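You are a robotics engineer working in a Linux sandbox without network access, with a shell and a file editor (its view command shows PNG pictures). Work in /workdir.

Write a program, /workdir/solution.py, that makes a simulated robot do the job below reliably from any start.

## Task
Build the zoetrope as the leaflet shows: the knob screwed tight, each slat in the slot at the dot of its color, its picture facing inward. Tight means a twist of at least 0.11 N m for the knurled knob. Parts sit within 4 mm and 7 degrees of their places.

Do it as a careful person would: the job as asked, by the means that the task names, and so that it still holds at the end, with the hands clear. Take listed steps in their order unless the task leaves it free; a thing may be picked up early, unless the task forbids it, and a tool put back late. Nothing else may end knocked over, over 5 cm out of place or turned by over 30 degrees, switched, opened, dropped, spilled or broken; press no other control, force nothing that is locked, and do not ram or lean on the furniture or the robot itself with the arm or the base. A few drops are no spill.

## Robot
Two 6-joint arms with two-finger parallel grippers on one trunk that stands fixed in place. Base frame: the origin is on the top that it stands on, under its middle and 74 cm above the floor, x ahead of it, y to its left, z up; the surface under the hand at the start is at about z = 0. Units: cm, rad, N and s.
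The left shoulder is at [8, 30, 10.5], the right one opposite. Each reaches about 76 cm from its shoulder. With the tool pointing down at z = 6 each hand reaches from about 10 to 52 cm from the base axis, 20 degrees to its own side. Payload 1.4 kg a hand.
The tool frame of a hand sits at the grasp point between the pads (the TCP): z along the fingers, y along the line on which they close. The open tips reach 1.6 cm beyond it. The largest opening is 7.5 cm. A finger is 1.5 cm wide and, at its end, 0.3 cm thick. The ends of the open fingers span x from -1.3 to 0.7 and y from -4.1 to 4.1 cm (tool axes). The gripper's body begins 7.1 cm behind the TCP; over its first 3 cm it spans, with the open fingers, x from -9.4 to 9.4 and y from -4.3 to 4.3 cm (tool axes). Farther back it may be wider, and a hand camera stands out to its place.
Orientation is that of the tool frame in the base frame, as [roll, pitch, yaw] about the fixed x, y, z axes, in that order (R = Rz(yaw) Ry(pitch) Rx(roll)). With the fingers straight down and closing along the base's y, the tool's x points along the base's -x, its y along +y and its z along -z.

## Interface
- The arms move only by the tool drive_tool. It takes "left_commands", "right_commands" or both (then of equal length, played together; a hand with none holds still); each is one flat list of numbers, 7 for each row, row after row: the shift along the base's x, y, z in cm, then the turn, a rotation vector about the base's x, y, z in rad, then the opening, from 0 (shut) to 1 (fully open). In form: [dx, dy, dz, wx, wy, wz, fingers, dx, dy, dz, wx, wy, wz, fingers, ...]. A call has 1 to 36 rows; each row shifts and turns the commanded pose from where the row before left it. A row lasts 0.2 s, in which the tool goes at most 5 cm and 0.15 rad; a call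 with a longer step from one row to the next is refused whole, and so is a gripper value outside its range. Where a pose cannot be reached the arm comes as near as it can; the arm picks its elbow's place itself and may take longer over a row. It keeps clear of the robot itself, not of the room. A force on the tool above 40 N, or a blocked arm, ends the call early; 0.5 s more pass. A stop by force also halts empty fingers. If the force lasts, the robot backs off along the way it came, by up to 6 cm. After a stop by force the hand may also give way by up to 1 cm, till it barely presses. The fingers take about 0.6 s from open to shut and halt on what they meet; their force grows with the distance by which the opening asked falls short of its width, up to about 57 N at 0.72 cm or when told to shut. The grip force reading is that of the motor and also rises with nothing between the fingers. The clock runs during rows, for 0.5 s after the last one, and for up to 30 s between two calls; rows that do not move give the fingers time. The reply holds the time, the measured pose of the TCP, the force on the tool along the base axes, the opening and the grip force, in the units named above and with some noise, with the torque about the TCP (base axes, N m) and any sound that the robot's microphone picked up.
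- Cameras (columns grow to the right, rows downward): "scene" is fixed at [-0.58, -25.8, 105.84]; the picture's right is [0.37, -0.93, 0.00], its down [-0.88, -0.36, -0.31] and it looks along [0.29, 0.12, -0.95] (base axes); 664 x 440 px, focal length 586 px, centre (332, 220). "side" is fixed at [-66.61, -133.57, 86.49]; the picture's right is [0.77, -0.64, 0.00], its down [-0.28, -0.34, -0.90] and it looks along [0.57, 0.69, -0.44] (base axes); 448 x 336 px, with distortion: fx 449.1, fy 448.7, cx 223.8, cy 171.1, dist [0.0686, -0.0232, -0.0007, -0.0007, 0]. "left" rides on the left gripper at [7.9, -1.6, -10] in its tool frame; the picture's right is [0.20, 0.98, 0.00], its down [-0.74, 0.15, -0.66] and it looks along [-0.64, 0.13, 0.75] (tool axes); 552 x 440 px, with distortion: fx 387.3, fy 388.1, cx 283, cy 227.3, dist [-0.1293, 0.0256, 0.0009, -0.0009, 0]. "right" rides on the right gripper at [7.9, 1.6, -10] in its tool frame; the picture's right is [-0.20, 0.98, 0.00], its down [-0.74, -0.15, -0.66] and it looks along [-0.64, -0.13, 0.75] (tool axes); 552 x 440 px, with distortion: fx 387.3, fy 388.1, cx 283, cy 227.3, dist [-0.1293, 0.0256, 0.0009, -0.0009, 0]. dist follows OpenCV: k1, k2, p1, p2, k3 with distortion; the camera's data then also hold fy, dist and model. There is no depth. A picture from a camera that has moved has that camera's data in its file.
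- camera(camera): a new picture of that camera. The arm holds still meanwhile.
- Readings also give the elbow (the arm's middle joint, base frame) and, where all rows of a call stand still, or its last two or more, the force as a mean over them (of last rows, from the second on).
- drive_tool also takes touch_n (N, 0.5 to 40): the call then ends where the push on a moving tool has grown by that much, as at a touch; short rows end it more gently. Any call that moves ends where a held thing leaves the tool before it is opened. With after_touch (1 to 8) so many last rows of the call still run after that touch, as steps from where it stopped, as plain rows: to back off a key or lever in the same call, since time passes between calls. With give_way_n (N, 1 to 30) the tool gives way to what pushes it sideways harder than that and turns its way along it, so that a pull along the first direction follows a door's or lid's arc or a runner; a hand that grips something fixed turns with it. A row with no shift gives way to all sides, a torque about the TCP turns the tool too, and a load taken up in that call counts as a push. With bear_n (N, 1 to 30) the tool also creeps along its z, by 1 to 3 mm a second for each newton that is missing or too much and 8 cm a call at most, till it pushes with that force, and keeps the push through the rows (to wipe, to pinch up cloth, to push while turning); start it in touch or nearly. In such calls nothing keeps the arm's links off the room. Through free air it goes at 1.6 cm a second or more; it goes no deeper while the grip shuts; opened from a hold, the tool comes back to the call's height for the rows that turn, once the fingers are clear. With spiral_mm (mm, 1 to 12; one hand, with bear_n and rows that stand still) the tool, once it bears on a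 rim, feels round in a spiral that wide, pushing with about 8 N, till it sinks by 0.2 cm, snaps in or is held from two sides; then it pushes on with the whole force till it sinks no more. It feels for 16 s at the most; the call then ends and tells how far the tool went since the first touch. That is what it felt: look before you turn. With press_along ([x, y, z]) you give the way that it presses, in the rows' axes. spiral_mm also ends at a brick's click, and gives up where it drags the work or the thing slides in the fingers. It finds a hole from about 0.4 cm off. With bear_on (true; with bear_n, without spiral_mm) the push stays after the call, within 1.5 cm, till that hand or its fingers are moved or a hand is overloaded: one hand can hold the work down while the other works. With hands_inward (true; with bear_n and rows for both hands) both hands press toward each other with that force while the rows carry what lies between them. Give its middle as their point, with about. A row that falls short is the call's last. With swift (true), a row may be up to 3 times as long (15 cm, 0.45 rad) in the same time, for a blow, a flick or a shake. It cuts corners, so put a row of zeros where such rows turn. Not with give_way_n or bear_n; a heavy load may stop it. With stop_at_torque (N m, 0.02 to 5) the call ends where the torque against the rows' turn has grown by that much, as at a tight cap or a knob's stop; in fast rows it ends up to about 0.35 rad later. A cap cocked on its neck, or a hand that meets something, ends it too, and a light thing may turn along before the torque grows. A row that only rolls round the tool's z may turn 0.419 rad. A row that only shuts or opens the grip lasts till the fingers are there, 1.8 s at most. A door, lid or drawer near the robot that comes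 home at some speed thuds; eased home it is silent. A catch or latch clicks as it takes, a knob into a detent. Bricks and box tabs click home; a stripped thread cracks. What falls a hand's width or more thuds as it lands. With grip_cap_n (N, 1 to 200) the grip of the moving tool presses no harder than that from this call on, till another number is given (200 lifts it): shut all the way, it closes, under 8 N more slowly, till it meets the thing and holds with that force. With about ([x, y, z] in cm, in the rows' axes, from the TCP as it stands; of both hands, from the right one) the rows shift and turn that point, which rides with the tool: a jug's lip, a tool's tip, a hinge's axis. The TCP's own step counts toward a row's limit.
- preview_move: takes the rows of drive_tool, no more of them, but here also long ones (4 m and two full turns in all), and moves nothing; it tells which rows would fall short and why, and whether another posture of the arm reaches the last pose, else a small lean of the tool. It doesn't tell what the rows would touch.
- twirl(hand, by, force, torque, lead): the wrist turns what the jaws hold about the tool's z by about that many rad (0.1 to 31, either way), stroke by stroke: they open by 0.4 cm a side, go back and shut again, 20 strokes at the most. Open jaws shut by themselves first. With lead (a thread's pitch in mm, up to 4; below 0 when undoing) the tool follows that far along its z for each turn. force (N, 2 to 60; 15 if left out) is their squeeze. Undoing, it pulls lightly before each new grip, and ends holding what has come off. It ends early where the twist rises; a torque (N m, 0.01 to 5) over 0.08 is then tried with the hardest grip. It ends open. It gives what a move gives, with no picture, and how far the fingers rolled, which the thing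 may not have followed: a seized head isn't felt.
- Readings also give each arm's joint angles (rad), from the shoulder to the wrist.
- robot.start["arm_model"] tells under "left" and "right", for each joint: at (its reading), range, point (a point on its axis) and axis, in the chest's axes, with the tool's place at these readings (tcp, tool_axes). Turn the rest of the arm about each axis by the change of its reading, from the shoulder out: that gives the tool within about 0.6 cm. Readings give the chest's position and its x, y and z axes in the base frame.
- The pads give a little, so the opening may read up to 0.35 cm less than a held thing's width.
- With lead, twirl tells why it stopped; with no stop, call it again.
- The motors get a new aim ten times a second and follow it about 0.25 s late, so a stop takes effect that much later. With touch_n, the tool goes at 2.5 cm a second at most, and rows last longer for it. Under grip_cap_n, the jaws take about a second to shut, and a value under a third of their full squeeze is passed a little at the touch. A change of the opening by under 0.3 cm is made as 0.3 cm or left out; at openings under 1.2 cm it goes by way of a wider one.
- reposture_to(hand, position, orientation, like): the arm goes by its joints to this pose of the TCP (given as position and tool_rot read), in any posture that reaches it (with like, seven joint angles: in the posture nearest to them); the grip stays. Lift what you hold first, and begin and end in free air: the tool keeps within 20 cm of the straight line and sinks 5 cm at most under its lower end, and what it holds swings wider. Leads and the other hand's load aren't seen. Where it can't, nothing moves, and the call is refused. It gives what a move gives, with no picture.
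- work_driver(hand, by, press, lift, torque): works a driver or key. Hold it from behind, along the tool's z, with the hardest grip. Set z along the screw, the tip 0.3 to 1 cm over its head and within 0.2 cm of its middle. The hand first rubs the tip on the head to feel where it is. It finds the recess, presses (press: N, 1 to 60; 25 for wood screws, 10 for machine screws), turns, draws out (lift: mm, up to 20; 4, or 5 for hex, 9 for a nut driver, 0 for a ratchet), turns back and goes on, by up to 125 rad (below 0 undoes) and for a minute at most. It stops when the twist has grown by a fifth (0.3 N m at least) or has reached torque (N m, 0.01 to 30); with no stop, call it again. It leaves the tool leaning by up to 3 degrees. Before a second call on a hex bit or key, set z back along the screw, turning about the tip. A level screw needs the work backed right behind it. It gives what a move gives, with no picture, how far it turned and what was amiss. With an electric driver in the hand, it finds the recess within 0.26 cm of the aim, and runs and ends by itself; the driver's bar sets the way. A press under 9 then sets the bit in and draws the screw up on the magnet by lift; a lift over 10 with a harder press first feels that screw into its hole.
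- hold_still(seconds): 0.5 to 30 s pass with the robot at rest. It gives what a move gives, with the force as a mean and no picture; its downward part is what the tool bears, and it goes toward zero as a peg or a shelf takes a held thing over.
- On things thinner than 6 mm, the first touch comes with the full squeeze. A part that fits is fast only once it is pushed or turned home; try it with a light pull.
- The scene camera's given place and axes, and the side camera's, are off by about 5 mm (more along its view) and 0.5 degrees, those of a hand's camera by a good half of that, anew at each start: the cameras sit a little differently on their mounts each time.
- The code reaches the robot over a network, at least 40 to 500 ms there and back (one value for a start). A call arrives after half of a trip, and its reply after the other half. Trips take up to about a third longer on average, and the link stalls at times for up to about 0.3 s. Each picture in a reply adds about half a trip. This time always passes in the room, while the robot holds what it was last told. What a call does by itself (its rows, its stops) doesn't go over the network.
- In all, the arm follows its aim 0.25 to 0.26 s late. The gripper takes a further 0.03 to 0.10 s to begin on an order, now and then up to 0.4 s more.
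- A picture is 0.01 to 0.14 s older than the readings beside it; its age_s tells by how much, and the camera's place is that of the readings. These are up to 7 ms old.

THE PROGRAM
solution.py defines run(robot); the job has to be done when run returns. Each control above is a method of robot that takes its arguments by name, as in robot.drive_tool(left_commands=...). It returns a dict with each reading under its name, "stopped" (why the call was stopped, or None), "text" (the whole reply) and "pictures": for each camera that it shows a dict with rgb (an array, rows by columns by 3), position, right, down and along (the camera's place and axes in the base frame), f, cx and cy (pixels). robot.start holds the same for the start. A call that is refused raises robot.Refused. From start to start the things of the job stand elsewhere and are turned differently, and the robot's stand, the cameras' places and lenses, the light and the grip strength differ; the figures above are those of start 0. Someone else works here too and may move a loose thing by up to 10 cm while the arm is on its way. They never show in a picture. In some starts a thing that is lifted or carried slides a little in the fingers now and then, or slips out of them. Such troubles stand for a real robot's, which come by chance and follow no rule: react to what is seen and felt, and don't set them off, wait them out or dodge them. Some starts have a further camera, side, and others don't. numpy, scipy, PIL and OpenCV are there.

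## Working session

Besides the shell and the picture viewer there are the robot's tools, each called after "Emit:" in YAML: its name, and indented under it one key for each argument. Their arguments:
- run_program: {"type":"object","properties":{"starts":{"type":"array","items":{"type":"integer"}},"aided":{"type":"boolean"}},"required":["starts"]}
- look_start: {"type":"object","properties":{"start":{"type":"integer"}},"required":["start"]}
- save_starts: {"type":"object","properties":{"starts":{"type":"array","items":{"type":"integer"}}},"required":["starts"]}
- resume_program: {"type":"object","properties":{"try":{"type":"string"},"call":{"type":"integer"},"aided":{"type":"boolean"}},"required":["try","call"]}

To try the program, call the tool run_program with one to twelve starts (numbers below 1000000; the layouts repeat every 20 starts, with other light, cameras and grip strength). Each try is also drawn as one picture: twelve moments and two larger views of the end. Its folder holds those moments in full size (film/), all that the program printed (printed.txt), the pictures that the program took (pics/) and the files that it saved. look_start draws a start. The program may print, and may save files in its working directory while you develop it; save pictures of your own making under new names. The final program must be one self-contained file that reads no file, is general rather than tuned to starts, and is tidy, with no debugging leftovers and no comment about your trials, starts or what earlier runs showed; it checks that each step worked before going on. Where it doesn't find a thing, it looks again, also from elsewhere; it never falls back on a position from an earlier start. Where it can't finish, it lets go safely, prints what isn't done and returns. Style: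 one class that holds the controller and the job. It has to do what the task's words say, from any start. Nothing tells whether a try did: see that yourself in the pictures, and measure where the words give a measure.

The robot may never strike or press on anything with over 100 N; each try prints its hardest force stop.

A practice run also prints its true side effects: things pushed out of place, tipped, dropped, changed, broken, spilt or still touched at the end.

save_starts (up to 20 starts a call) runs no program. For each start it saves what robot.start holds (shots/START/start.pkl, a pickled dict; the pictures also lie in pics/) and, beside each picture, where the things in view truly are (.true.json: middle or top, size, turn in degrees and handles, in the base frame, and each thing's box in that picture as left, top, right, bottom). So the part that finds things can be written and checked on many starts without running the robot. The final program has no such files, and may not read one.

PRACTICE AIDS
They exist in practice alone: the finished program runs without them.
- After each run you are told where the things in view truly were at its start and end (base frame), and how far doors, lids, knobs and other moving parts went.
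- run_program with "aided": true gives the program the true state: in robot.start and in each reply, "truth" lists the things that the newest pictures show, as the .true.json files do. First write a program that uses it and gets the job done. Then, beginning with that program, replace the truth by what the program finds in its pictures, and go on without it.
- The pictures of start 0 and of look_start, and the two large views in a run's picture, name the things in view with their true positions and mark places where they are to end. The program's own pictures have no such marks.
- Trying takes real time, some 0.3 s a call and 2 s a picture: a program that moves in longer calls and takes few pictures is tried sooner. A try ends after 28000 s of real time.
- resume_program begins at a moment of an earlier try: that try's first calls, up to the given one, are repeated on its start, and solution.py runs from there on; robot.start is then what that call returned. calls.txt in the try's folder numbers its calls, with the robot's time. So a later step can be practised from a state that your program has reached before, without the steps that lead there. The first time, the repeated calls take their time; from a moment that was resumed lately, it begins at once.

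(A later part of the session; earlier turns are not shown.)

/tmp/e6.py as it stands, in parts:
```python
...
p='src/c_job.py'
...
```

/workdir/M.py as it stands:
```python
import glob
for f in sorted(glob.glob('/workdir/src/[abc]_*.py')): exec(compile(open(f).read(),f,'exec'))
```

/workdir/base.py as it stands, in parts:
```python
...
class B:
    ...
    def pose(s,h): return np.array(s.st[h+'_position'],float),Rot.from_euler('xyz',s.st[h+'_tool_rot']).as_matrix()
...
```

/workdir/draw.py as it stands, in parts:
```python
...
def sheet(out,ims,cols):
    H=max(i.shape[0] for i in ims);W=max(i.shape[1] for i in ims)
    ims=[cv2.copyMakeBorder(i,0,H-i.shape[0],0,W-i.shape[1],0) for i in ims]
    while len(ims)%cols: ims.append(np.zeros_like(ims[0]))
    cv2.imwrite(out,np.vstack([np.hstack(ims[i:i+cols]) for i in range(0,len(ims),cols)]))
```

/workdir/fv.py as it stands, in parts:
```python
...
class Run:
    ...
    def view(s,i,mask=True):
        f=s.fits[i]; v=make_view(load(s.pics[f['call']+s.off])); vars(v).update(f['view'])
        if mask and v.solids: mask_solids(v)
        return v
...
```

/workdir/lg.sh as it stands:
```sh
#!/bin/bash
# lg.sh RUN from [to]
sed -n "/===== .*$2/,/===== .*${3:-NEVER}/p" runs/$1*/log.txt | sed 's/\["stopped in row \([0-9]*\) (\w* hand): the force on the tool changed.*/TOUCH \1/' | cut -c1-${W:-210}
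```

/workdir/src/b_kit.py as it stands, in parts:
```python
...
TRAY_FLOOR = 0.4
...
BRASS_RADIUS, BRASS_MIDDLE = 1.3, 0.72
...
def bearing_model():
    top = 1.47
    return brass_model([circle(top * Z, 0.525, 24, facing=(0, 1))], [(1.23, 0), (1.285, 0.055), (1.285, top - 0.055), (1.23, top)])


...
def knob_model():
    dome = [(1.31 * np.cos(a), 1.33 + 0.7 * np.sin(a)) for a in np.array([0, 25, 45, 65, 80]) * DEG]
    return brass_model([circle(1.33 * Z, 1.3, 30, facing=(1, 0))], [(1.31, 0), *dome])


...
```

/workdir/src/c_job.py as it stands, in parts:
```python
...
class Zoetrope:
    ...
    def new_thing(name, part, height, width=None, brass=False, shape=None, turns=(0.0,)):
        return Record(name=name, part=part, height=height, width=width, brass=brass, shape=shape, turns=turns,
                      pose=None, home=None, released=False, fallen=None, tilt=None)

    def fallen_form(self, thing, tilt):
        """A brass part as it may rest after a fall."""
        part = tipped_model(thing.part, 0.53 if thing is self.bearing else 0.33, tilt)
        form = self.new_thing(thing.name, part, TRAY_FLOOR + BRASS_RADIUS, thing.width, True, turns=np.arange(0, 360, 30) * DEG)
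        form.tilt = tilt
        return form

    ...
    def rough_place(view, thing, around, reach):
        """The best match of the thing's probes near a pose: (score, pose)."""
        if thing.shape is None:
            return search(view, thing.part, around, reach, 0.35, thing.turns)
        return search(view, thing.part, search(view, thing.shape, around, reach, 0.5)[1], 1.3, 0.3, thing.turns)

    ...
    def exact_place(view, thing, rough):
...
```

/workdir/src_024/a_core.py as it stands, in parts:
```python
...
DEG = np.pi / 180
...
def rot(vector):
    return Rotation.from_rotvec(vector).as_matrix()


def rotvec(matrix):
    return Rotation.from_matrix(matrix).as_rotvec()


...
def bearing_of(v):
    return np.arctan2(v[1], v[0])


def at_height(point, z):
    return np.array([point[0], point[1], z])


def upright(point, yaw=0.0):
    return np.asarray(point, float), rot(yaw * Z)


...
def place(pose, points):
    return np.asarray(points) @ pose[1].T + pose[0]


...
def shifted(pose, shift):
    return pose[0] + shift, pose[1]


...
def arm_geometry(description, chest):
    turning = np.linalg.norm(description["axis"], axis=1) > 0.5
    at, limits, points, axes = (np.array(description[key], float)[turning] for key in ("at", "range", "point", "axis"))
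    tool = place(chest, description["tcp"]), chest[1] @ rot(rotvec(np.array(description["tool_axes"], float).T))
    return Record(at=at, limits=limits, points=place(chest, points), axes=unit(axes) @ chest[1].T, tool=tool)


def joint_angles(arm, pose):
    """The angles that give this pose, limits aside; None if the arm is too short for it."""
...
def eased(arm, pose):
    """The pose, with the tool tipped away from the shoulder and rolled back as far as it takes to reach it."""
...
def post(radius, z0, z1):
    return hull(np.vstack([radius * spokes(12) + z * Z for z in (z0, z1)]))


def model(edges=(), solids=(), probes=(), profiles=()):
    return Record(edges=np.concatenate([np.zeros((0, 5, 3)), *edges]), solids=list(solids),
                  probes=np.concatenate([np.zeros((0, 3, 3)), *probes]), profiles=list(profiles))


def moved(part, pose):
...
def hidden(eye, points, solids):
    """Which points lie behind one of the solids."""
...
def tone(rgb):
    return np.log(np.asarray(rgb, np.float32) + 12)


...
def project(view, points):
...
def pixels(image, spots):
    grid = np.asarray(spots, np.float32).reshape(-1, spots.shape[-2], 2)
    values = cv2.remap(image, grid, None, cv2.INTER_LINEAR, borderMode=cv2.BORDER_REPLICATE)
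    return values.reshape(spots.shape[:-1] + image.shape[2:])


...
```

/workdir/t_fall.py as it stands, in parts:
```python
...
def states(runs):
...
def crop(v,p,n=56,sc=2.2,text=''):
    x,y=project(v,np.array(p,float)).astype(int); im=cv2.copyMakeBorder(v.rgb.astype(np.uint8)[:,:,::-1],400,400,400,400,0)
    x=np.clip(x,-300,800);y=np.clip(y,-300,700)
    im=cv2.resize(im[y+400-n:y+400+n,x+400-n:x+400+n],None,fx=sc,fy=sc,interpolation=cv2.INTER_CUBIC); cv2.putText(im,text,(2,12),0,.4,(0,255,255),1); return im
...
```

View /workdir/v/a.png

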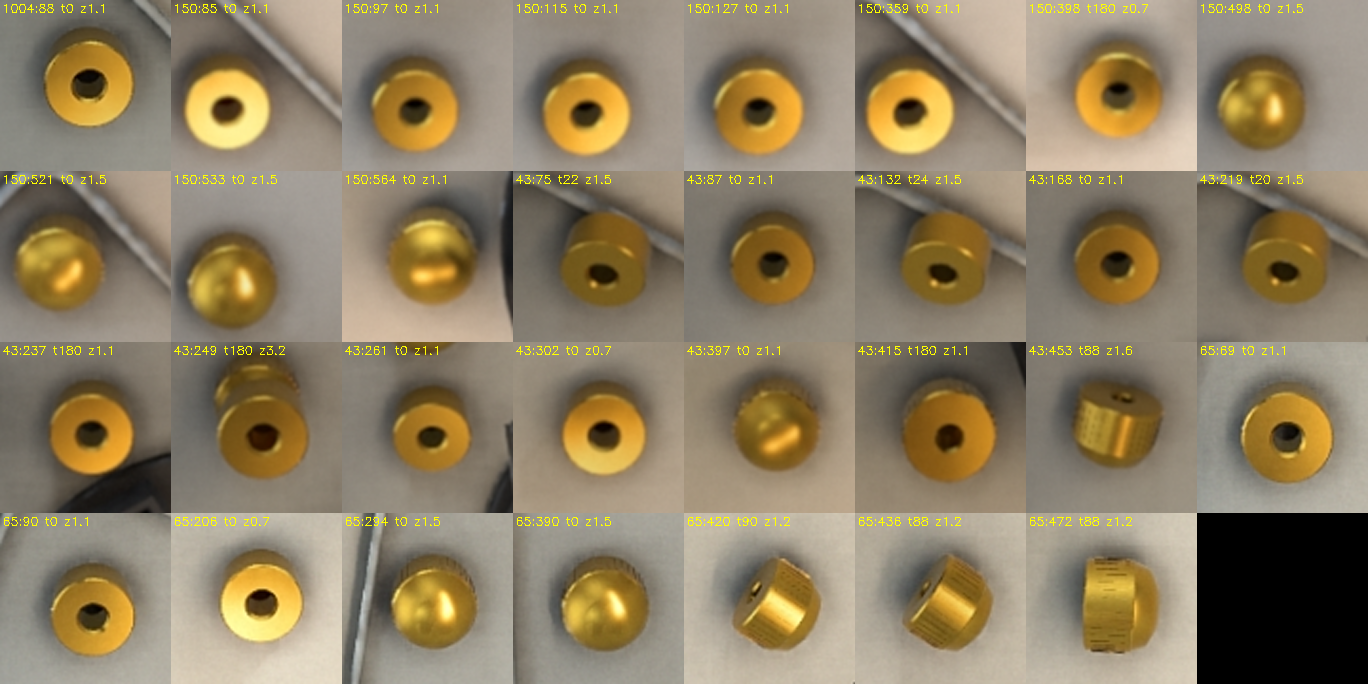

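```bash
cd /workdir && cat > t_fall2.py <<'E'
from t_fall import *
from multiprocessing import Pool
S=states(['025']); seen=set(); U=[]
for s in S:
    t=s['truth'][0]; key=(s['id'].split(':')[0],tuple(np.round(t['centre'][:2],1)),t['tilt'],tuple(s['pose'][0][:2].round()))
    if np.linalg.norm(np.array(t['centre'][:2])-s['pose'][0][:2])>3.5 or key in seen: continue
    seen.add(key); U.append(s)
J=Zoetrope.__new__(Zoetrope)
J.bearing=J.new_thing("bearing", bearing_model(), TRAY_FLOOR, 2.55, brass=True); J.knob=J.new_thing("knob", knob_model(), TRAY_FLOOR, 2.55, brass=True)
def one(i):
    s=U[i]; t=s['truth'][0]; v=s['view']; thing=getattr(J,s['name'])
    rough=J.rough_place(v,thing,upright(at_height(s['pose'][0],TRAY_FLOOR)),3.5)[1]
    out=f"{s['id'][4:]:9s}{s['name'][0]} t{t['tilt']:3d} z{t['centre'][2]} |"
    for th in (J.bearing,J.knob):
        u=J.exact_place(v,th,rough); out+=f" {th.name[0]} {u.share:.2f} {u.merit:3.0f} z{u.pose[0][2]:4.1f}"
    for tilt in (10,50,90):
        f=J.exact_place(v,J.fallen_form(thing,tilt*DEG),shifted(rough,BRASS_MIDDLE*Z)); ax=f.pose[1]@rot(tilt*DEG*Y)@Z
        out+=f" | {f.share:.2f} {f.merit:3.0f} t{np.arccos(ax[2])/DEG:3.0f} z{f.pose[0][2]:4.1f}"
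    return out
if __name__=='__main__':
    with Pool(8) as p: print('\n'.join(p.map(one,range(len(U)))))
E
nproc; time python3 t_fall2.py
```

```text
2
1004:88  b t  0 z1.1 | b 0.85  44 z 0.3 k 0.89  35 z 0.2 | 0.81  42 t  2 z 0.8 | 0.82  31 t 24 z 0.2 | 0.63  27 t116 z 1.2
1004:123 b t  0 z1.1 | b 0.91  49 z 0.3 k 0.91  34 z 0.1 | 0.88  47 t  1 z 0.9 | 0.75  35 t 30 z 0.4 | 0.70  34 t120 z 1.2
150:85   b t  0 z1.1 | b 0.85  34 z 0.2 k 0.90  34 z 0.1 | 0.54  18 t  8 z 0.7 | 0.76  31 t 29 z 0.3 | 0.63  26 t104 z-0.9
150:97   b t  0 z1.1 | b 0.79  36 z 0.3 k 0.91  37 z 0.2 | 0.58  25 t  9 z 0.6 | 0.70  29 t 47 z 0.9 | 0.70  33 t117 z 1.1
150:115  b t  0 z1.1 | b 0.78  38 z 0.3 k 0.89  33 z 0.2 | 0.52  21 t 13 z 0.2 | 0.75  30 t 53 z 1.3 | 0.74  30 t114 z 1.2
150:127  b t  0 z1.1 | b 0.81  39 z 0.3 k 0.86  35 z 0.3 | 0.72  28 t 20 z 0.4 | 0.66  26 t 27 z 1.3 | 0.52  24 t111 z 1.1
150:139  b t  0 z1.1 | b 0.79  35 z 0.3 k 0.90  36 z 0.2 | 0.69  29 t  2 z 1.0 | 0.72  29 t 54 z 1.2 | 0.65  32 t114 z 1.3
150:151  b t  0 z1.1 | b 0.75  33 z 0.3 k 0.88  36 z 0.3 | 0.69  33 t  4 z 0.8 | 0.70  28 t 28 z 1.3 | 0.61  27 t110 z 1.3
150:197  b t  0 z1.1 | b 0.78  35 z 0.3 k 0.91  36 z 0.2 | 0.64  24 t  3 z 0.7 | 0.72  33 t 28 z 1.0 | 0.70  32 t116 z 1.2
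150:209  b t  0 z1.1 | b 0.76  38 z 0.3 k 0.93  39 z 0.2 | 0.69  36 t  4 z 0.7 | 0.75  32 t 54 z 1.0 | 0.72  31 t115 z 1.1
150:221  b t  0 z1.1 | b 0.79  35 z 0.3 k 0.88  35 z 0.3 | 0.75  30 t 21 z 0.4 | 0.58  24 t 56 z-0.8 | 0.65  24 t109 z-0.3
150:249  b t  0 z1.1 | b 0.82  38 z 0.3 k 0.88  35 z 0.3 | 0.58  24 t  3 z 1.2 | 0.69  29 t 46 z 1.1 | 0.67  27 t115 z 1.4
150:261  b t  0 z1.1 | b 0.79  34 z 0.3 k 0.91  37 z 0.3 | 0.63  28 t 17 z 0.6 | 0.67  29 t 32 z 2.3 | 0.64  28 t115 z 1.3
150:291  b t  0 z1.1 | b 0.76  35 z 0.3 k 0.88  35 z 0.3 | 0.69  39 t  3 z 0.9 | 0.75  29 t 45 z 0.8 | 0.72  31 t114 z 1.3
150:303  b t  0 z1.1 | b 0.79  36 z 0.3 k 0.91  34 z 0.2 | 0.67  32 t  4 z 0.7 | 0.82  32 t 29 z 0.0 | 0.67  28 t115 z 1.3
150:315  b t  0 z1.1 | b 0.79  36 z 0.3 k 0.93  36 z 0.2 | 0.72  35 t  4 z 0.8 | 0.72  32 t 55 z 1.2 | 0.72  36 t115 z 1.2
150:359  b t  0 z1.1 | b 0.85  39 z 0.1 k 0.93  35 z 0.1 | 0.57  22 t  6 z 1.1 | 0.66  30 t 27 z 0.6 | 0.60  27 t108 z 1.0
150:371  b t  0 z1.1 | b 0.78  37 z 0.3 k 0.91  37 z 0.2 | 0.75  42 t  3 z 1.0 | 0.63  32 t 31 z 2.4 | 0.73  29 t116 z 1.2
150:398  b t180 z0.7 | b 0.69  28 z 0.2 k 0.79  31 z 0.1 | 0.69  37 t  4 z 0.6 | 0.76  31 t 26 z-0.1 | 0.71  30 t111 z-1.0
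150:498  k t  0 z1.5 | b 0.81  35 z 0.5 k 0.89  35 z 0.4 | 0.97  43 t  3 z 1.1 | 0.76  32 t 45 z 1.3 | 0.69  37 t109 z 1.1
150:521  k t  0 z1.5 | b 0.79  32 z 0.4 k 0.90  31 z 0.2 | 0.88  35 t  4 z 1.0 | 0.92  32 t 27 z 0.6 | 0.60  31 t 98 z 0.4
150:533  k t  0 z1.5 | b 0.84  33 z 0.4 k 0.96  39 z 0.4 | 0.97  44 t  3 z 1.1 | 0.81  28 t 26 z 1.3 | 0.66  35 t107 z-0.5
150:564  k t  0 z1.1 | b 0.72  28 z 0.2 k 0.95  33 z 0.1 | 0.82  35 t  4 z 0.4 | 0.89  27 t 24 z-0.1 | 0.58  32 t101 z 0.4
150:574  k t  0 z1.1 | b 0.81  27 z 0.1 k 0.93  31 z-0.0 | 0.93  41 t  2 z 0.4 | 0.85  29 t 27 z-0.2 | 0.57  30 t 99 z 0.5
150:623  k t  0 z1.1 | b 0.72  23 z 0.1 k 0.78  29 z 0.0 | 0.84  38 t  4 z 0.3 | 0.77  27 t 27 z 0.9 | 0.55  29 t102 z 0.5
43:75    b t 22 z1.5 | b 0.60  24 z 0.3 k 0.61  20 z 0.5 | 0.96  50 t 22 z 1.4 | 0.93  46 t 23 z 1.5 | 0.78  39 t108 z 1.6
43:87    b t  0 z1.1 | b 0.75  35 z 0.4 k 0.90  37 z 0.3 | 0.75  35 t  2 z 1.0 | 0.70  28 t 30 z 0.4 | 0.76  29 t114 z 1.4
43:132   b t 24 z1.5 | b 0.61  23 z 0.4 k 0.66  19 z 0.4 | 0.94  51 t 24 z 1.4 | 0.88  47 t 25 z 1.5 | 0.76  38 t108 z 1.6
43:144   b t  0 z1.1 | b 0.79  36 z 0.4 k 0.92  36 z 0.3 | 0.75  36 t  2 z 1.0 | 0.81  30 t 29 z 0.2 | 0.65  29 t112 z 1.6
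43:156   b t  0 z1.1 | b 0.75  35 z 0.3 k 0.95  37 z 0.2 | 0.75  37 t  3 z 1.0 | 0.81  33 t 28 z 0.3 | 0.72  27 t114 z 1.3
43:168   b t  0 z1.1 | b 0.82  41 z 0.4 k 0.93  41 z 0.2 | 0.78  41 t  3 z 1.0 | 0.79  34 t 27 z-0.0 | 0.58  26 t108 z-0.6
43:219   b t 20 z1.5 | b 0.66  26 z 0.4 k 0.66  20 z 0.4 | 0.93  51 t 21 z 1.4 | 0.88  47 t 22 z 1.5 | 0.76  36 t106 z 1.7
43:237   b t180 z1.1 | b 0.76  38 z 0.3 k 0.84  32 z 0.2 | 0.76  37 t  2 z 0.9 | 0.84  34 t 28 z 0.2 | 0.64  28 t115 z 1.4
43:249   b t180 z3.2 | b 0.54  14 z 0.4 k 0.38  13 z 0.5 | 0.67  32 t  1 z 3.1 | 0.76  29 t 32 z 1.9 | 0.61  29 t 96 z 2.1
43:261   b t  0 z1.1 | b 0.85  37 z 0.5 k 0.98  39 z 0.5 | 0.85  37 t  3 z 1.5 | 0.76  28 t 26 z 0.6 | 0.64  28 t109 z 0.4
43:265   b t  0 z1.1 | b 0.87  40 z 0.5 k 0.83  30 z 0.3 | 0.81  40 t  1 z 1.2 | 0.67  30 t 27 z 1.7 | 0.73  31 t113 z 1.6
43:302   b t  0 z0.7 | b 0.85  37 z 0.0 k 0.81  28 z-0.1 | 0.85  44 t  2 z 0.4 | 0.87  40 t 25 z-0.4 | 0.67  30 t104 z 1.2
43:397   k t  0 z1.1 | b 0.75  29 z 0.3 k 0.84  32 z 0.2 | 0.86  34 t  2 z 0.6 | 0.75  28 t 50 z 0.7 | 0.62  32 t106 z-1.2
43:415   k t180 z1.1 | b 0.61  29 z 0.5 k 0.96  36 z 0.4 | 0.90  42 t  3 z 1.0 | 0.92  29 t 21 z 0.8 | 0.65  30 t106 z-0.4
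43:453   k t 88 z1.6 | b 0.60  15 z 0.5 k 0.67  19 z 0.4 | 0.69  24 t 22 z 1.7 | 0.85  31 t 45 z 1.7 | 0.94  51 t 89 z 1.5
43:465   k t  0 z1.5 | b 0.84  37 z 0.5 k 0.93  39 z 0.4 | 0.95  44 t  3 z 1.1 | 0.82  29 t 27 z 0.7 | 0.83  30 t 62 z 0.5
65:69    b t  0 z1.1 | b 0.81  37 z 0.4 k 0.85  33 z 0.3 | 0.84  42 t  2 z 1.1 | 0.77  29 t 59 z-1.0 | 0.67  29 t110 z 0.1
65:90    b t  0 z1.1 | b 0.82  39 z 0.4 k 0.88  36 z 0.3 | 0.85  41 t  1 z 1.0 | 0.70  27 t 35 z 2.2 | 0.78  35 t112 z 1.4
65:206   b t  0 z0.7 | b 0.90  45 z 0.0 k 0.86  29 z-0.1 | 0.84  44 t  2 z 0.4 | 0.84  38 t  4 z 0.3 | 0.64  28 t120 z 0.5
65:294   k t  0 z1.5 | b 0.85  33 z 0.6 k 0.97  39 z 0.5 | 1.00  40 t  2 z 1.2 | 0.78  27 t 28 z 2.3 | 0.69  35 t108 z 1.4
65:390   k t  0 z1.5 | b 0.93  35 z 0.6 k 0.98  39 z 0.6 | 0.97  42 t  2 z 1.4 | 0.94  27 t 27 z 2.6 | 0.68  39 t102 z 0.2
65:420   k t 90 z1.2 | b 0.70  24 z 0.3 k 0.67  22 z 0.5 | 0.81  28 t 17 z 1.4 | 0.73  30 t 56 z 1.2 | 0.81  43 t 90 z 1.0
65:436   k t 88 z1.2 | b 0.70  19 z 0.4 k 0.69  19 z 0.4 | 0.84  25 t 17 z-1.8 | 0.77  41 t 76 z 0.7 | 0.81  45 t 79 z 1.2
65:472   k t 88 z1.2 | b 0.76  25 z 0.4 k 0.69  15 z 0.2 | 0.78  26 t  7 z-1.3 | 0.85  35 t 84 z 1.3 | 0.74  45 t 99 z 1.0
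65:484   k t  0 z1.5 | b 0.84  32 z 0.6 k 0.95  34 z 0.4 | 0.91  40 t  3 z 1.2 | 0.94  31 t 28 z 2.7 | 0.71  40 t110 z 1.5
65:496   k t  0 z1.5 | b 0.87  33 z 0.6 k 0.95  37 z 0.5 | 0.98  43 t  2 z 1.3 | 0.87  30 t 28 z 1.2 | 0.73  44 t113 z 1.2
real	0m21.706s
user	0m36.490s
sys	0m1.967s
```

```bash
cd /workdir && cat > t_clut.py <<'E'
from t_fall2 import *
def clutter(view, middle, heading):
    spots = [[x, side * y, 0] for x in np.linspace(-0.9, 0.9, 7) for y in np.linspace(1.8, 3.1, 8) for side in (1, -1)]
    points = place(upright(middle, heading), spots)
    points = points[~hidden(view.eye, points, view.solids + moved(model(solids=[post(1.75, -1.5, 1.5)]), upright(middle)).solids)]
    brightness = view.tone.mean(2)
    slope = np.hypot(*np.gradient(brightness))
    return np.mean(pixels(slope, project(view, points)) > 0.03) if len(points) else 1
ims=[];seen=set()
for s in U:
    t=s['truth'][0]; v=s['view']; thing=getattr(J,s['name']); key=(s['id'].split(':')[0],tuple(np.round(np.array(t['centre'][:2])/2,0)),t['tilt'])
    if key in seen: continue
    seen.add(key)
    rough=J.rough_place(v,thing,upright(at_height(s['pose'][0],TRAY_FLOOR)),3.5)[1]
    m=J.exact_place(v,thing,rough).pose[0]+BRASS_MIDDLE*Z
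    h0=bearing_of(m-[8,-30,0])-35*DEG; hs=h0+np.arange(-90,90,15)*DEG
    c=np.array([clutter(v,m,h) for h in hs]); print(s['id'][4:].ljust(9),t['centre'],(c*100).astype(int))
    im=v.rgb.copy(); 
    for h,col in ((h0,(255,0,0)),(hs[c.argmin()],(0,255,0))):
        for sd in (1,-1): cv2.polylines(im,[project(v,place(upright(m,h),[[-.9,sd*1.8,0],[.9,sd*1.8,0],[.9,sd*3.1,0],[-.9,sd*3.1,0]])).astype(np.int32)],True,col,1)
    ims.append(crop(Record(**{**vars(v),'rgb':im}),m,80,1.2,s['id'][4:]))
sheet('v/a.png',ims,7)
E
python3 t_clut.py;  W=170 ./lg.sh 025_start65 knob | sed -n '/^\[41[0-9]/,/^\[442/p' | cut -c1-190 | head -40
```

```text
1004:88   [22.0, -31.7, 1.1] [ 6  4  5  4  6 15 22 32 36 35 28 17]
150:85    [24.3, -29.8, 1.1] [23 15 12 10 15 23 34 36 36 38 41 35]
150:97    [25.1, -34.1, 1.1] [5 6 5 6 4 5 3 4 2 3 4 6]
150:127   [24.9, -33.1, 1.1] [6 5 6 4 6 5 2 1 0 2 3 4]
150:221   [24.9, -33.0, 1.1] [4 5 5 4 4 4 2 0 0 2 2 4]
150:398   [22.8, -17.7, 0.7] [4 4 2 0 0 0 0 0 2 2 5 5]
150:498   [24.0, -38.9, 1.5] [ 5  9  8 11  9 12  7  2  3  5  4  8]
150:521   [22.9, -29.7, 1.5] [42 38 35 32 30 30 40 40 42 37 40 39]
150:533   [25.2, -43.8, 1.5] [4 5 5 5 4 5 2 2 0 1 4 4]
150:564   [21.5, -17.6, 1.1] [ 6  6 11 24 26 31 31 30 23 13 12 11]
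43:75     [24.5, -33.2, 1.5] [37 40 29 15 15 23 33 30 22 20 19 22]
43:87     [25.4, -39.1, 1.1] [5 6 7 5 3 4 2 2 2 4 5 6]
43:132    [24.4, -33.1, 1.5] [33 39 34 20 23 26 31 25 16 13 15 22]
43:156    [25.4, -38.6, 1.1] [5 6 5 5 3 3 1 1 2 5 5 5]
43:219    [24.4, -33.3, 1.5] [39 45 34 20 13 26 33 34 24 20 21 29]
43:237    [30.0, -37.6, 1.1] [28 31 35 32 25 20 11  1  7 21 27 33]
43:249    [25.4, -38.8, 3.2] [49 45 34 17  7  1  0  0  7 17 35 48]
43:261    [26.8, -41.8, 1.1] [23 20  9  4  4  3  2  0  1 12 22 30]
43:302    [22.4, -23.2, 0.7] [7 7 5 3 0 0 1 0 2 3 5 5]
43:397    [23.0, -25.0, 1.1] [8 7 6 1 0 0 1 2 3 3 6 5]
43:415    [21.3, -22.1, 1.1] [ 6  4  4  1 10 17 17 21 16 10  6  8]
43:453    [25.2, -39.5, 1.6] [ 4 10 10 13 11  7  4  1  3  3  3  2]
65:69     [25.4, -39.4, 1.1] [ 5  4  5  9 11  7  2  0  2  2  1  3]
65:206    [24.5, -23.8, 0.7] [6 7 5 1 0 0 1 1 2 3 5 7]
65:294    [23.4, -44.6, 1.5] [ 9 27 35 41 36 33 36 31 24 11  4  5]
65:390    [24.3, -50.9, 1.5] [ 5  4  5 15 22 25 18 11  7  1  3  4]
65:420    [17.0, -34.3, 1.2] [7 4 3 4 3 1 0 0 0 4 6 8]
65:436    [16.1, -33.7, 1.2] [2 3 3 3 2 1 0 0 0 1 4 5]
65:472    [15.3, -31.8, 1.2] [4 4 0 1 0 0 0 0 2 6 5 5]
65:484    [23.7, -51.2, 1.5] [ 5  5 20 28 38 36 36 31 21 12  3  4]
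[410 t501]  r home_in<mount<mount_knob 1 d [ 1.82  0.52 -0.83] p [20.05, -12.2, 12.47] F [-1.2, -1.0, -1.7] o 1.8   
[411 t501]   sight 2969 disc True 0.97 378 [ 20.23 -11.95   5.49] yaw 71.9 err [-1.2 -1.5 -0. ] -0.11 tool [ 20.04 -12.13  12.31] dbt 0.005 
[412 t506]  r travel<confirm<find 20 d [  4.02 -37.25   0.56] p [24.04, -49.18, 13.07] F [-0.7, 0.8, -0.2] o 4.7   
[413 t506] STATE 413 knob None [([17.0, -34.3, 1.2], -103.0, 90)]
[413 t506]   sight 3075 knob False 0.32 19 [ 24.25 -51.36   0.33] yaw -0.0 err [-0.6  0.2  0. ] 0.01 tool [ 23.94 -49.24  13.07] dbt 0.026 RE
[416 t511]  r travel<surveys<find 17 d [ 0.05 31.86  6.89] p [24.1, -17.34, 19.92] F [-0.3, 0.3, -0.3] o 4.7   
[419 t514]  r travel<confirm<find 10 d [ -9.22 -15.31  -6.78] p [14.87, -32.71, 13.12] F [0.7, -1.0, 0.5] o 4.7   
[420 t514] STATE 420 knob (array([ 17.14, -34.31,   1.37]), 17, 112) [([17.0, -34.3, 1.2], -103.0, 90)]
[423 t517]  r travel<set_upright<pick 8 d [ 2.28 -1.45 -7.7 ] p [17.28, -34.05, 5.42] F [-0.4, -0.9, 0.8] o 4.7   
[424 t517]   sight 3177 knob True 0.75 42 [ 17.41 -35.79  -0.62] yaw 168.1 err [-1.2 -0.6  0. ] 0.00 tool [ 17.18 -34.08   5.44] dbt 0.025 
[425 t520]  r set_upright<pick<mount 12 d [ 0.17 -1.57 -5.02] p [17.27, -35.74, 1.89] F [-0.6, 0.3, 2.3] o 4.7 {'touch_n': 8} TOUCH 11
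[426 t521]  r fingers<grasp<set_upright 3 d [0. 0. 0.] p [17.36, -35.71, 1.9] F [-0.1, 0.2, -0.7] o 0.0   
[426 t521] MISHAP mounting the knob the right hand missed the knob
[427 t523]  r fingers<release<free_hands 3 d [0. 0. 0.] p [17.36, -35.71, 1.9] F [0.3, 1.5, 0.4] o 1.8 {'grip_cap_n': 200}  
[428 t524]  r rise<release<free_hands 5 d [ 0.   0.  11.1] p [17.36, -35.68, 13.13] F [0.0, 1.3, -1.3] o 1.8   
[428 t524] ===== mounting the knob
[429 t528]  r travel<sits<sits 17 d [ 0.96 23.15  0.01] p [18.27, -12.67, 12.94] F [-1.6, -1.1, -0.1] o 1.8   
[430 t528]   sits knob False [ 20.55 -12.03   8.62] seat 8.65 share 0.40
[431 t529]  r travel<confirm<find 1 d [0.06 0.09 0.23] p [18.35, -12.48, 13.21] F [0.0, -1.3, -0.4] o 1.8   
[432 t529]   sight 3205 disc True 0.95 399 [ 20.15 -11.93   5.49] yaw 72.2 err [-1.2 -1.7 -0. ] -0.15 tool [ 18.34 -12.44  13.03] dbt 0.005 
[433 t530]  r home_in<mount<mount_knob 1 d [ 1.81  0.5  -0.83] p [20.17, -12.04, 12.42] F [-0.5, -0.5, -1.4] o 1.8   
[434 t530]   sight 3216 disc True 0.96 370 [ 20.24 -11.93   5.49] yaw 71.9 err [-1.2 -1.6 -0. ] -0.11 tool [ 20.14 -11.99  12.29] dbt 0.005 
[435 t534]  r travel<confirm<find 16 d [ -5.29 -20.7    0.72] p [14.88, -32.76, 13.07] F [-0.1, 0.3, -0.2] o 4.7   
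[436 t534] STATE 436 knob None [([16.1, -33.7, 1.2], -99.0, 88)]
[436 t534]   sight 3321 knob True 0.69 40 [ 16.3  -33.66   0.42] yaw -0.0 err [-1.2 -1.7 -0. ] -0.12 tool [ 14.77 -32.81  12.95] dbt 0.026 RE
[437 t536]  r home_in<pick<mount 4 d [ 1.54 -0.85 -8.15] p [16.35, -33.61, 5.06] F [-0.5, 0.5, 0.3] o 4.7   
[438 t536]   sight 3325 knob True 0.71 40 [ 16.11 -33.89   0.04] yaw 0.0 err [-1.2 -0.6  0. ] 0.00 tool [ 16.25 -33.63   5.03] dbt 0.029 
[439 t538]  r home_in<pick<mount 2 d [-0.15 -0.26 -3.03] p [16.28, -33.92, 2.11] F [-0.6, 0.3, 0.2] o 4.7 {'touch_n': 12}  
[440 t538]   sight 3329 knob True 0.64 36 [ 16.2  -34.24  -0.17] yaw 0.0 err [-1.2 -0.6  0. ] 0.05 tool [ 16.19 -33.95   2.14] dbt 0.031 RE
[441 t539]  r home_in<pick<mount 1 d [ 0.01 -0.29 -0.14] p [16.28, -34.16, 1.9] F [0.9, 0.1, 0.8] o 4.7 {'touch_n': 12}  
[442 t539]   sight 3331 knob True 0.66 37 [ 16.35 -34.39  -0.35] yaw 0.0 err [-1.2 -0.6  0. ] 0.05 tool [ 16.21 -34.19   1.95] dbt 0.031 RE
```

View /workdir/v/a.png

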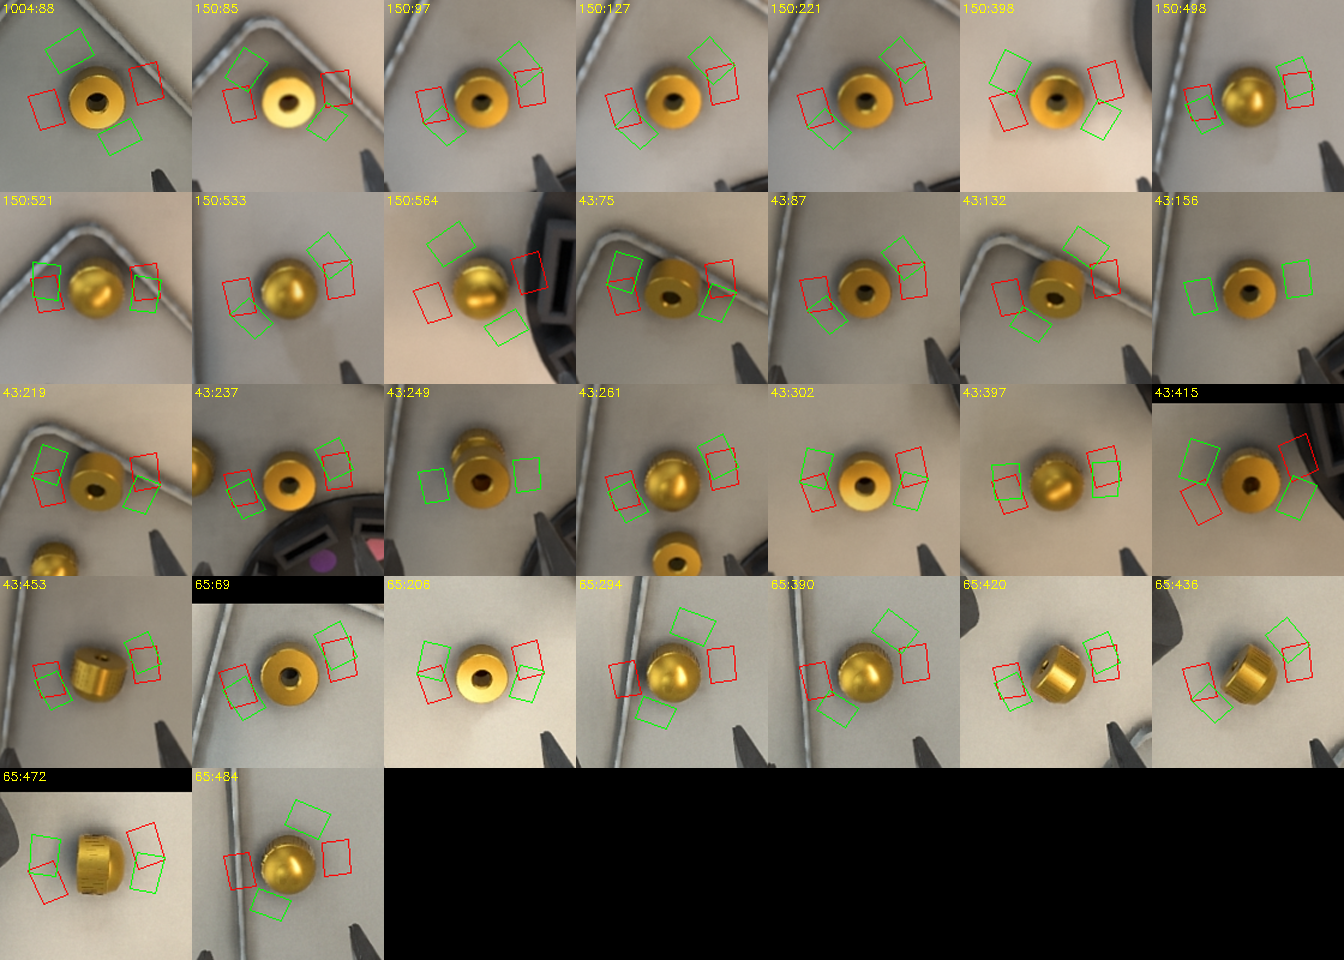

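```bash
cd /workdir && W=330 ./lg.sh 025_start43 knob | sed -n '/^\[415/,/^\[423/p' | cut -c1-420 | head -16;  W=200 ./lg.sh 025_start43 knob | sed -n '/^\[431/,/^\[435/p' | cut -c1-220 | head; W=170 ./lg.sh 025_start65 knob | sed -n '/^\[25[3-7]/p' | cut -c1-190 | head -12
```

```text
[415 t540] STATE 415 knob (array([ 21.31, -21.95,   1.32]), 177, 20) [([21.3, -22.1, 1.1], -179.0, 180)]
[418 t546]  r travel<set_upright<pick 15 d [ 0.97  2.66 -7.57] p [20.56, -21.81, 7.92] F [1.4, -1.4, 6.5] o 4.7  ['stops so far: 1, the hardest at 43 N', 'stopped in row 15 (right hand): the force on the tool passed its limit at 43 N (the readings are from after the stop); the commanded pose is now the measured one'] stopped in 
[418 t546] MISHAP mounting the knob the right hand was stopped: stopped in row 15 (right hand): the force on the tool passed its limit at 43 N (the readings are from after the stop); the commanded pose is now the measured one
[419 t546]  r rise<release<free_hands 5 d [0.   0.   4.98] p [20.56, -21.81, 7.92] F [1.3, 0.1, 6.0] o 4.7  ['right hand out of reach, approached as far as the arm can: row 1 (row 1: joint 4 at its end (1 is at the shoulder); short by 0.9 cm and 0.105 rad)', 'stops so far: 1, the hardest at 43 N'] 
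[419 t546] MISHAP freeing the hands the right hand was stopped: out of reach
[419 t546] ===== mounting the knob
[420 t547]  r travel<sits<sits 12 d [-2.31  9.52  5.09] p [20.56, -21.81, 7.92] F [0.8, -0.1, 6.5] o 4.7  ['right hand out of reach, approached as far as the arm can: row 1 (row 1: joint 4 at its end (1 is at the shoulder); short by 0.8 cm and 0.122 rad)', 'stops so far: 1, the hardest at 43 N'] 
[420 t547] MISHAP mounting the knob the right hand was stopped: out of reach
[421 t548]  r rise<release<free_hands 4 d [0.   0.   5.09] p [20.55, -21.81, 7.92] F [0.5, -0.7, 5.8] o 4.7  ['right hand out of reach, approached as far as the arm can: row 1 (row 1: joint 4 at its end (1 is at the shoulder); short by 0.8 cm and 0.122 rad)', 'stops so far: 1, the hardest at 43 N'] 
[421 t548] MISHAP freeing the hands the right hand was stopped: out of reach
[421 t548] ===== mounting the knob
[422 t549]  r travel<sits<sits 12 d [-2.3   9.52  5.09] p [20.55, -21.81, 7.92] F [0.9, -1.0, 7.0] o 4.7  ['right hand out of reach, approached as far as the arm can: row 1 (row 1: joint 4 at its end (1 is at the shoulder); short by 0.8 cm and 0.122 rad)', 'stops so far: 1, the hardest at 43 N'] 
[422 t549] MISHAP mounting the knob the right hand was stopped: out of reach
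[423 t550]  r rise<release<free_hands 4 d [0.   0.   5.09] p [20.55, -21.81, 7.92] F [0.9, 0.6, 5.2] o 4.7  ['right hand out of reach, approached as far as the arm can: row 1 (row 1: joint 4 at its end (1 is at the shoulder); short by 0.9 cm and 0.122 rad)', 'stops so far: 1, the hardest at 43 N'] 
[431 t557]  r rise<release<free_hands 4 d [0.   0.   5.09] p [20.53, -21.81, 7.92] F [0.2, -1.5, 6.5] o 4.7  ['right hand out of reach, approached as far as the arm can: row 1 (row 1: joint 4 at its e
[431 t557] MISHAP freeing the hands the right hand was stopped: out of reach
[431 t557] ===== mounting the knob
[432 t558]  r travel<sits<sits 12 d [-2.28  9.52  5.09] p [20.53, -21.81, 7.92] F [0.7, 0.2, 5.7] o 4.7  ['right hand out of reach, approached as far as the arm can: row 1 (row 1: joint 4 at its end (
[432 t558] MISHAP mounting the knob the right hand was stopped: out of reach
[433 t559]  r rise<release<free_hands 4 d [0.   0.   5.09] p [20.74, -21.7, 12.47] F [0.0, 0.4, -1.7] o 4.7  ['stops so far: 1, the hardest at 43 N'] 
[433 t559] ===== mounting the knob
[434 t561]  r travel<sits<sits 6 d [-2.49  9.41  0.54] p [18.27, -12.29, 12.89] F [-1.0, -0.7, -0.6] o 4.7  ['stops so far: 1, the hardest at 43 N'] 
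[435 t561]   sits knob False [ 20.5  -12.07   8.62] seat 8.65 share 0.18
[253 t296]   sight 1651 disc True 0.96 380 [ 20.22 -11.92   5.49] yaw 71.9 err [-1.3 -1.6 -0. ] -0.11 tool [ 19.99 -12.07  12.2 ] dbt 0.005 
[254 t300]  r travel<confirm<find 17 d [  5.16 -29.05   0.68] p [25.16, -41.2, 12.95] F [-1.1, 0.1, -0.4] o 4.7   
[255 t300]   sight 1653 knob True 0.98 55 [ 25.91 -42.93   0.51] yaw -0.0 err [-0.6  0.2  0. ] 0.01 tool [ 25.05 -41.22  12.97] dbt 0.030 
[256 t301]  r home_in<pick<mount 4 d [ 0.86 -1.7  -8.17] p [26.19, -42.92, 4.93] F [0.2, 0.4, 0.6] o 4.7   
[257 t301]   sight 1657 knob False 0.22 11 [ 25.91 -42.93   0.51] yaw -0.0 err [-0.3  0.4  0. ] -0.10 tool [ 26.08 -42.97   4.79] dbt 0.029 RE
[257 t301] MISHAP mounting the knob the knob is not where it was
```

```bash
cd /workdir && sed -n 417,421p runs/025_start43/calls.txt; cat src/a_core.py > solution.py; cat >> solution.py <<'E'

def run(robot):
    s = robot.start
    print(s['right_position'], s['right_tool_rot'], s['right_joint angles'])
    chest = np.array(s["chest position"], float), rot(rotvec(np.array(s["chest axes"], float).T))
    read = np.array(s['right_position']), Rotation.from_euler('xyz', s['right_tool_rot']).as_matrix()
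    if 'arm_model' in s:
        arm = arm_geometry(s['arm_model']['right'], chest); print(arm.limits.round(2).tolist(), joint_angles(arm, read), rotvec(eased(arm, shifted(read, 2 * Z))[1] @ read[1].T))
    print(robot.preview_move(right_commands=[0, 0, 2, 0, 0, 0, 0.63] * 3)['text'][:400])
    r = robot.drive_tool(right_commands=[0, 0, 2, 0, 0, 0, 0.63] * 3)
    print(r['right_position'], r['right_joint angles'], r['stopped'], [l for l in r['text'].split('\n') if 'reach' in l])
E
```

```text
417 541.6 s preview_move
418 545.6 s drive_tool
419 546.4 s drive_tool
420 547.3 s drive_tool
421 548.2 s drive_tool
```

Emit:
resume_program:
  try: "025_start43"
  call: 419

```text
start 43: the program ran to its end; ended at 548 s after 2 calls; force stops 1, the hardest at 43 N; side effects: zo disc is still touched; picture: runs/026_start43/film.png
truly, at the start (base frame, cm): zoetrope foot middle [33.1, -17.5, 4.6], turned 143.0 degrees; brass bearing middle [25.4, -39.0, 1.1], turned 95.0 degrees; slotted disc middle [39.3, -42.7, 1.9], turned -85.0 degrees; red slat middle [32.1, 9.9, 5.4], turned -88.0 degrees; orange slat middle [45.0, 17.4, 5.4], turned -88.0 degrees; yellow slat middle [25.3, 16.6, 5.4], turned -88.0 degrees; green slat middle [38.7, 10.2, 5.4], turned -88.0 degrees; teal slat middle [25.8, 2.6, 5.4], turned -88.0 degrees; blue slat middle [45.6, 3.4, 5.4], turned -88.0 degrees; purple slat middle [32.4, 2.9, 5.4], turned -88.0 degrees; pink slat middle [25.5, 9.6, 5.4], turned -88.0 degrees; brown slat middle [38.4, 17.2, 5.4], turned -88.0 degrees; white slat middle [31.9, 16.9, 5.4], turned -88.0 degrees; knurled knob middle [26.3, -48.9, 1.5], turned 95.0 degrees; red audio plug middle [39.1, 30.4, 1.1], turned 90.0 degrees; green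 audio plug middle [39.1, 26.0, 1.1], turned 90.0 degrees
truly, at the end (base frame, cm): zoetrope foot middle [20.2, -11.8, 4.6], turned 143.0 degrees; brass bearing middle [20.2, -11.9, 4.2], turned -116.0 degrees; slotted disc middle [20.2, -11.8, 6.4], turned -23.0 degrees; red slat middle [32.1, 9.9, 5.4], turned -88.0 degrees; orange slat middle [45.0, 17.4, 5.4], turned -88.0 degrees; yellow slat middle [25.3, 16.6, 5.4], turned -88.0 degrees; green slat middle [38.7, 10.2, 5.4], turned -88.0 degrees; teal slat middle [25.8, 2.6, 5.4], turned -88.0 degrees; blue slat middle [45.6, 3.4, 5.4], turned -88.0 degrees; purple slat middle [32.4, 2.9, 5.4], turned -88.0 degrees; pink slat middle [25.5, 9.6, 5.4], turned -88.0 degrees; brown slat middle [38.4, 17.2, 5.4], turned -88.0 degrees; white slat middle [31.9, 16.9, 5.4], turned -88.0 degrees; knurled knob middle [21.3, -22.1, 1.1], turned -179.0 degrees; yellow audio lead middle [31.1, 40.6, 0.6]; blue audio lead middle [31.1, 36.2, 0.6]
[20.57, -21.83, 7.92] [3.047, -0.704, -2.733] [0.414, 0.424, 0.0, 1.848, 1.573, 1.473, 0.003]
[[-2.58, 3.02], [-1.54, 2.06], [0.03, 3.05], [-1.54, 1.54], [0.03, 3.11], [-2.06, 2.06]] [0.41316939 0.42459866 1.84778197 1.57285772 1.47316951 0.00357939] [ 1.36652572e-01 -2.43532614e-01  1.58172887e-17]
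right hand would fall short: row 1, 2, 3 (row 1: joint 4 at its end (1 is at the shoulder); short by 2.0 cm and 0.0 rad; no clear posture reaches the last pose from here; it does with the tool turned by [0.175, -0.489, -0.035] rad about the base axes)
[20.56, -21.83, 7.92] [0.414, 0.424, 0.0, 1.848, 1.573, 1.473, 0.003] None ['right hand out of reach, approached as far as the arm can: row 1 (row 1: joint 4 at its end (1 is at the shoulder); short by 2.0 cm and 0.0 rad)']
```

```bash
cd /workdir && cat src/a_core.py > solution.py; cat >> solution.py <<'E'

def run(robot):
    s = robot.start
    chest = np.array(s["chest position"], float), rot(rotvec(np.array(s["chest axes"], float).T))
    read = np.array(s['right_position']), Rotation.from_euler('xyz', s['right_tool_rot']).as_matrix()
    arm = arm_geometry(s['arm_model']['right'], chest)
    point, turn = eased(arm, (at_height(read[0], 13), read[1]))
    r = robot.reposture_to(hand='right', position=point.tolist(), orientation=Rotation.from_matrix(turn).as_euler('xyz').tolist(), like=s['right_joint angles'])
    print(r['t'], r['right_position'], r['right_joint angles'], r['stopped'], [l for l in r['text'].split('\n') if not l.startswith(('left','right_','chest'))])
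E
```

```text
(no output)
```

Emit:
resume_program:
  try: "025_start43"
  call: 419

```text
start 43: the program ran to its end; ended at 548 s after 1 calls; force stops 0; side effects: none; picture: runs/027_start43/film.png
truly, at the start (base frame, cm): zoetrope foot middle [33.1, -17.5, 4.6], turned 143.0 degrees; brass bearing middle [25.4, -39.0, 1.1], turned 95.0 degrees; slotted disc middle [39.3, -42.7, 1.9], turned -85.0 degrees; red slat middle [32.1, 9.9, 5.4], turned -88.0 degrees; orange slat middle [45.0, 17.4, 5.4], turned -88.0 degrees; yellow slat middle [25.3, 16.6, 5.4], turned -88.0 degrees; green slat middle [38.7, 10.2, 5.4], turned -88.0 degrees; teal slat middle [25.8, 2.6, 5.4], turned -88.0 degrees; blue slat middle [45.6, 3.4, 5.4], turned -88.0 degrees; purple slat middle [32.4, 2.9, 5.4], turned -88.0 degrees; pink slat middle [25.5, 9.6, 5.4], turned -88.0 degrees; brown slat middle [38.4, 17.2, 5.4], turned -88.0 degrees; white slat middle [31.9, 16.9, 5.4], turned -88.0 degrees; knurled knob middle [26.3, -48.9, 1.5], turned 95.0 degrees; red audio plug middle [39.1, 30.4, 1.1], turned 90.0 degrees; green audio plug middle [39.1, 26.0, 1.1], turned 90.0 degrees
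truly, at the end (base frame, cm): zoetrope foot middle [20.2, -11.8, 4.6], turned 143.0 degrees; slotted disc middle [20.2, -11.8, 6.4], turned -22.0 degrees; red slat middle [32.1, 9.9, 5.4], turned -88.0 degrees; orange slat middle [45.0, 17.4, 5.4], turned -88.0 degrees; yellow slat middle [25.3, 16.6, 5.4], turned -88.0 degrees; green slat middle [38.7, 10.2, 5.4], turned -88.0 degrees; teal slat middle [25.8, 2.6, 5.4], turned -88.0 degrees; blue slat middle [45.6, 3.4, 5.4], turned -88.0 degrees; purple slat middle [32.4, 2.9, 5.4], turned -88.0 degrees; pink slat middle [25.5, 9.6, 5.4], turned -88.0 degrees; brown slat middle [38.4, 17.2, 5.4], turned -88.0 degrees; white slat middle [31.9, 16.9, 5.4], turned -88.0 degrees; knurled knob middle [21.3, -22.1, 1.1], turned -179.0 degrees; yellow audio lead middle [31.1, 40.6, 0.6]; blue audio lead middle [31.1, 36.2, 0.6]; yellow audio plug middle [39.1, 39.2, 1.1], turned 90.0 degrees
547.6 [20.63, -21.81, 13.0] [0.391, -0.033, 0.0, 1.906, 1.494, 1.438, -0.04] None ['t: 547.6', 'stops so far: 1, the hardest at 43 N']
```

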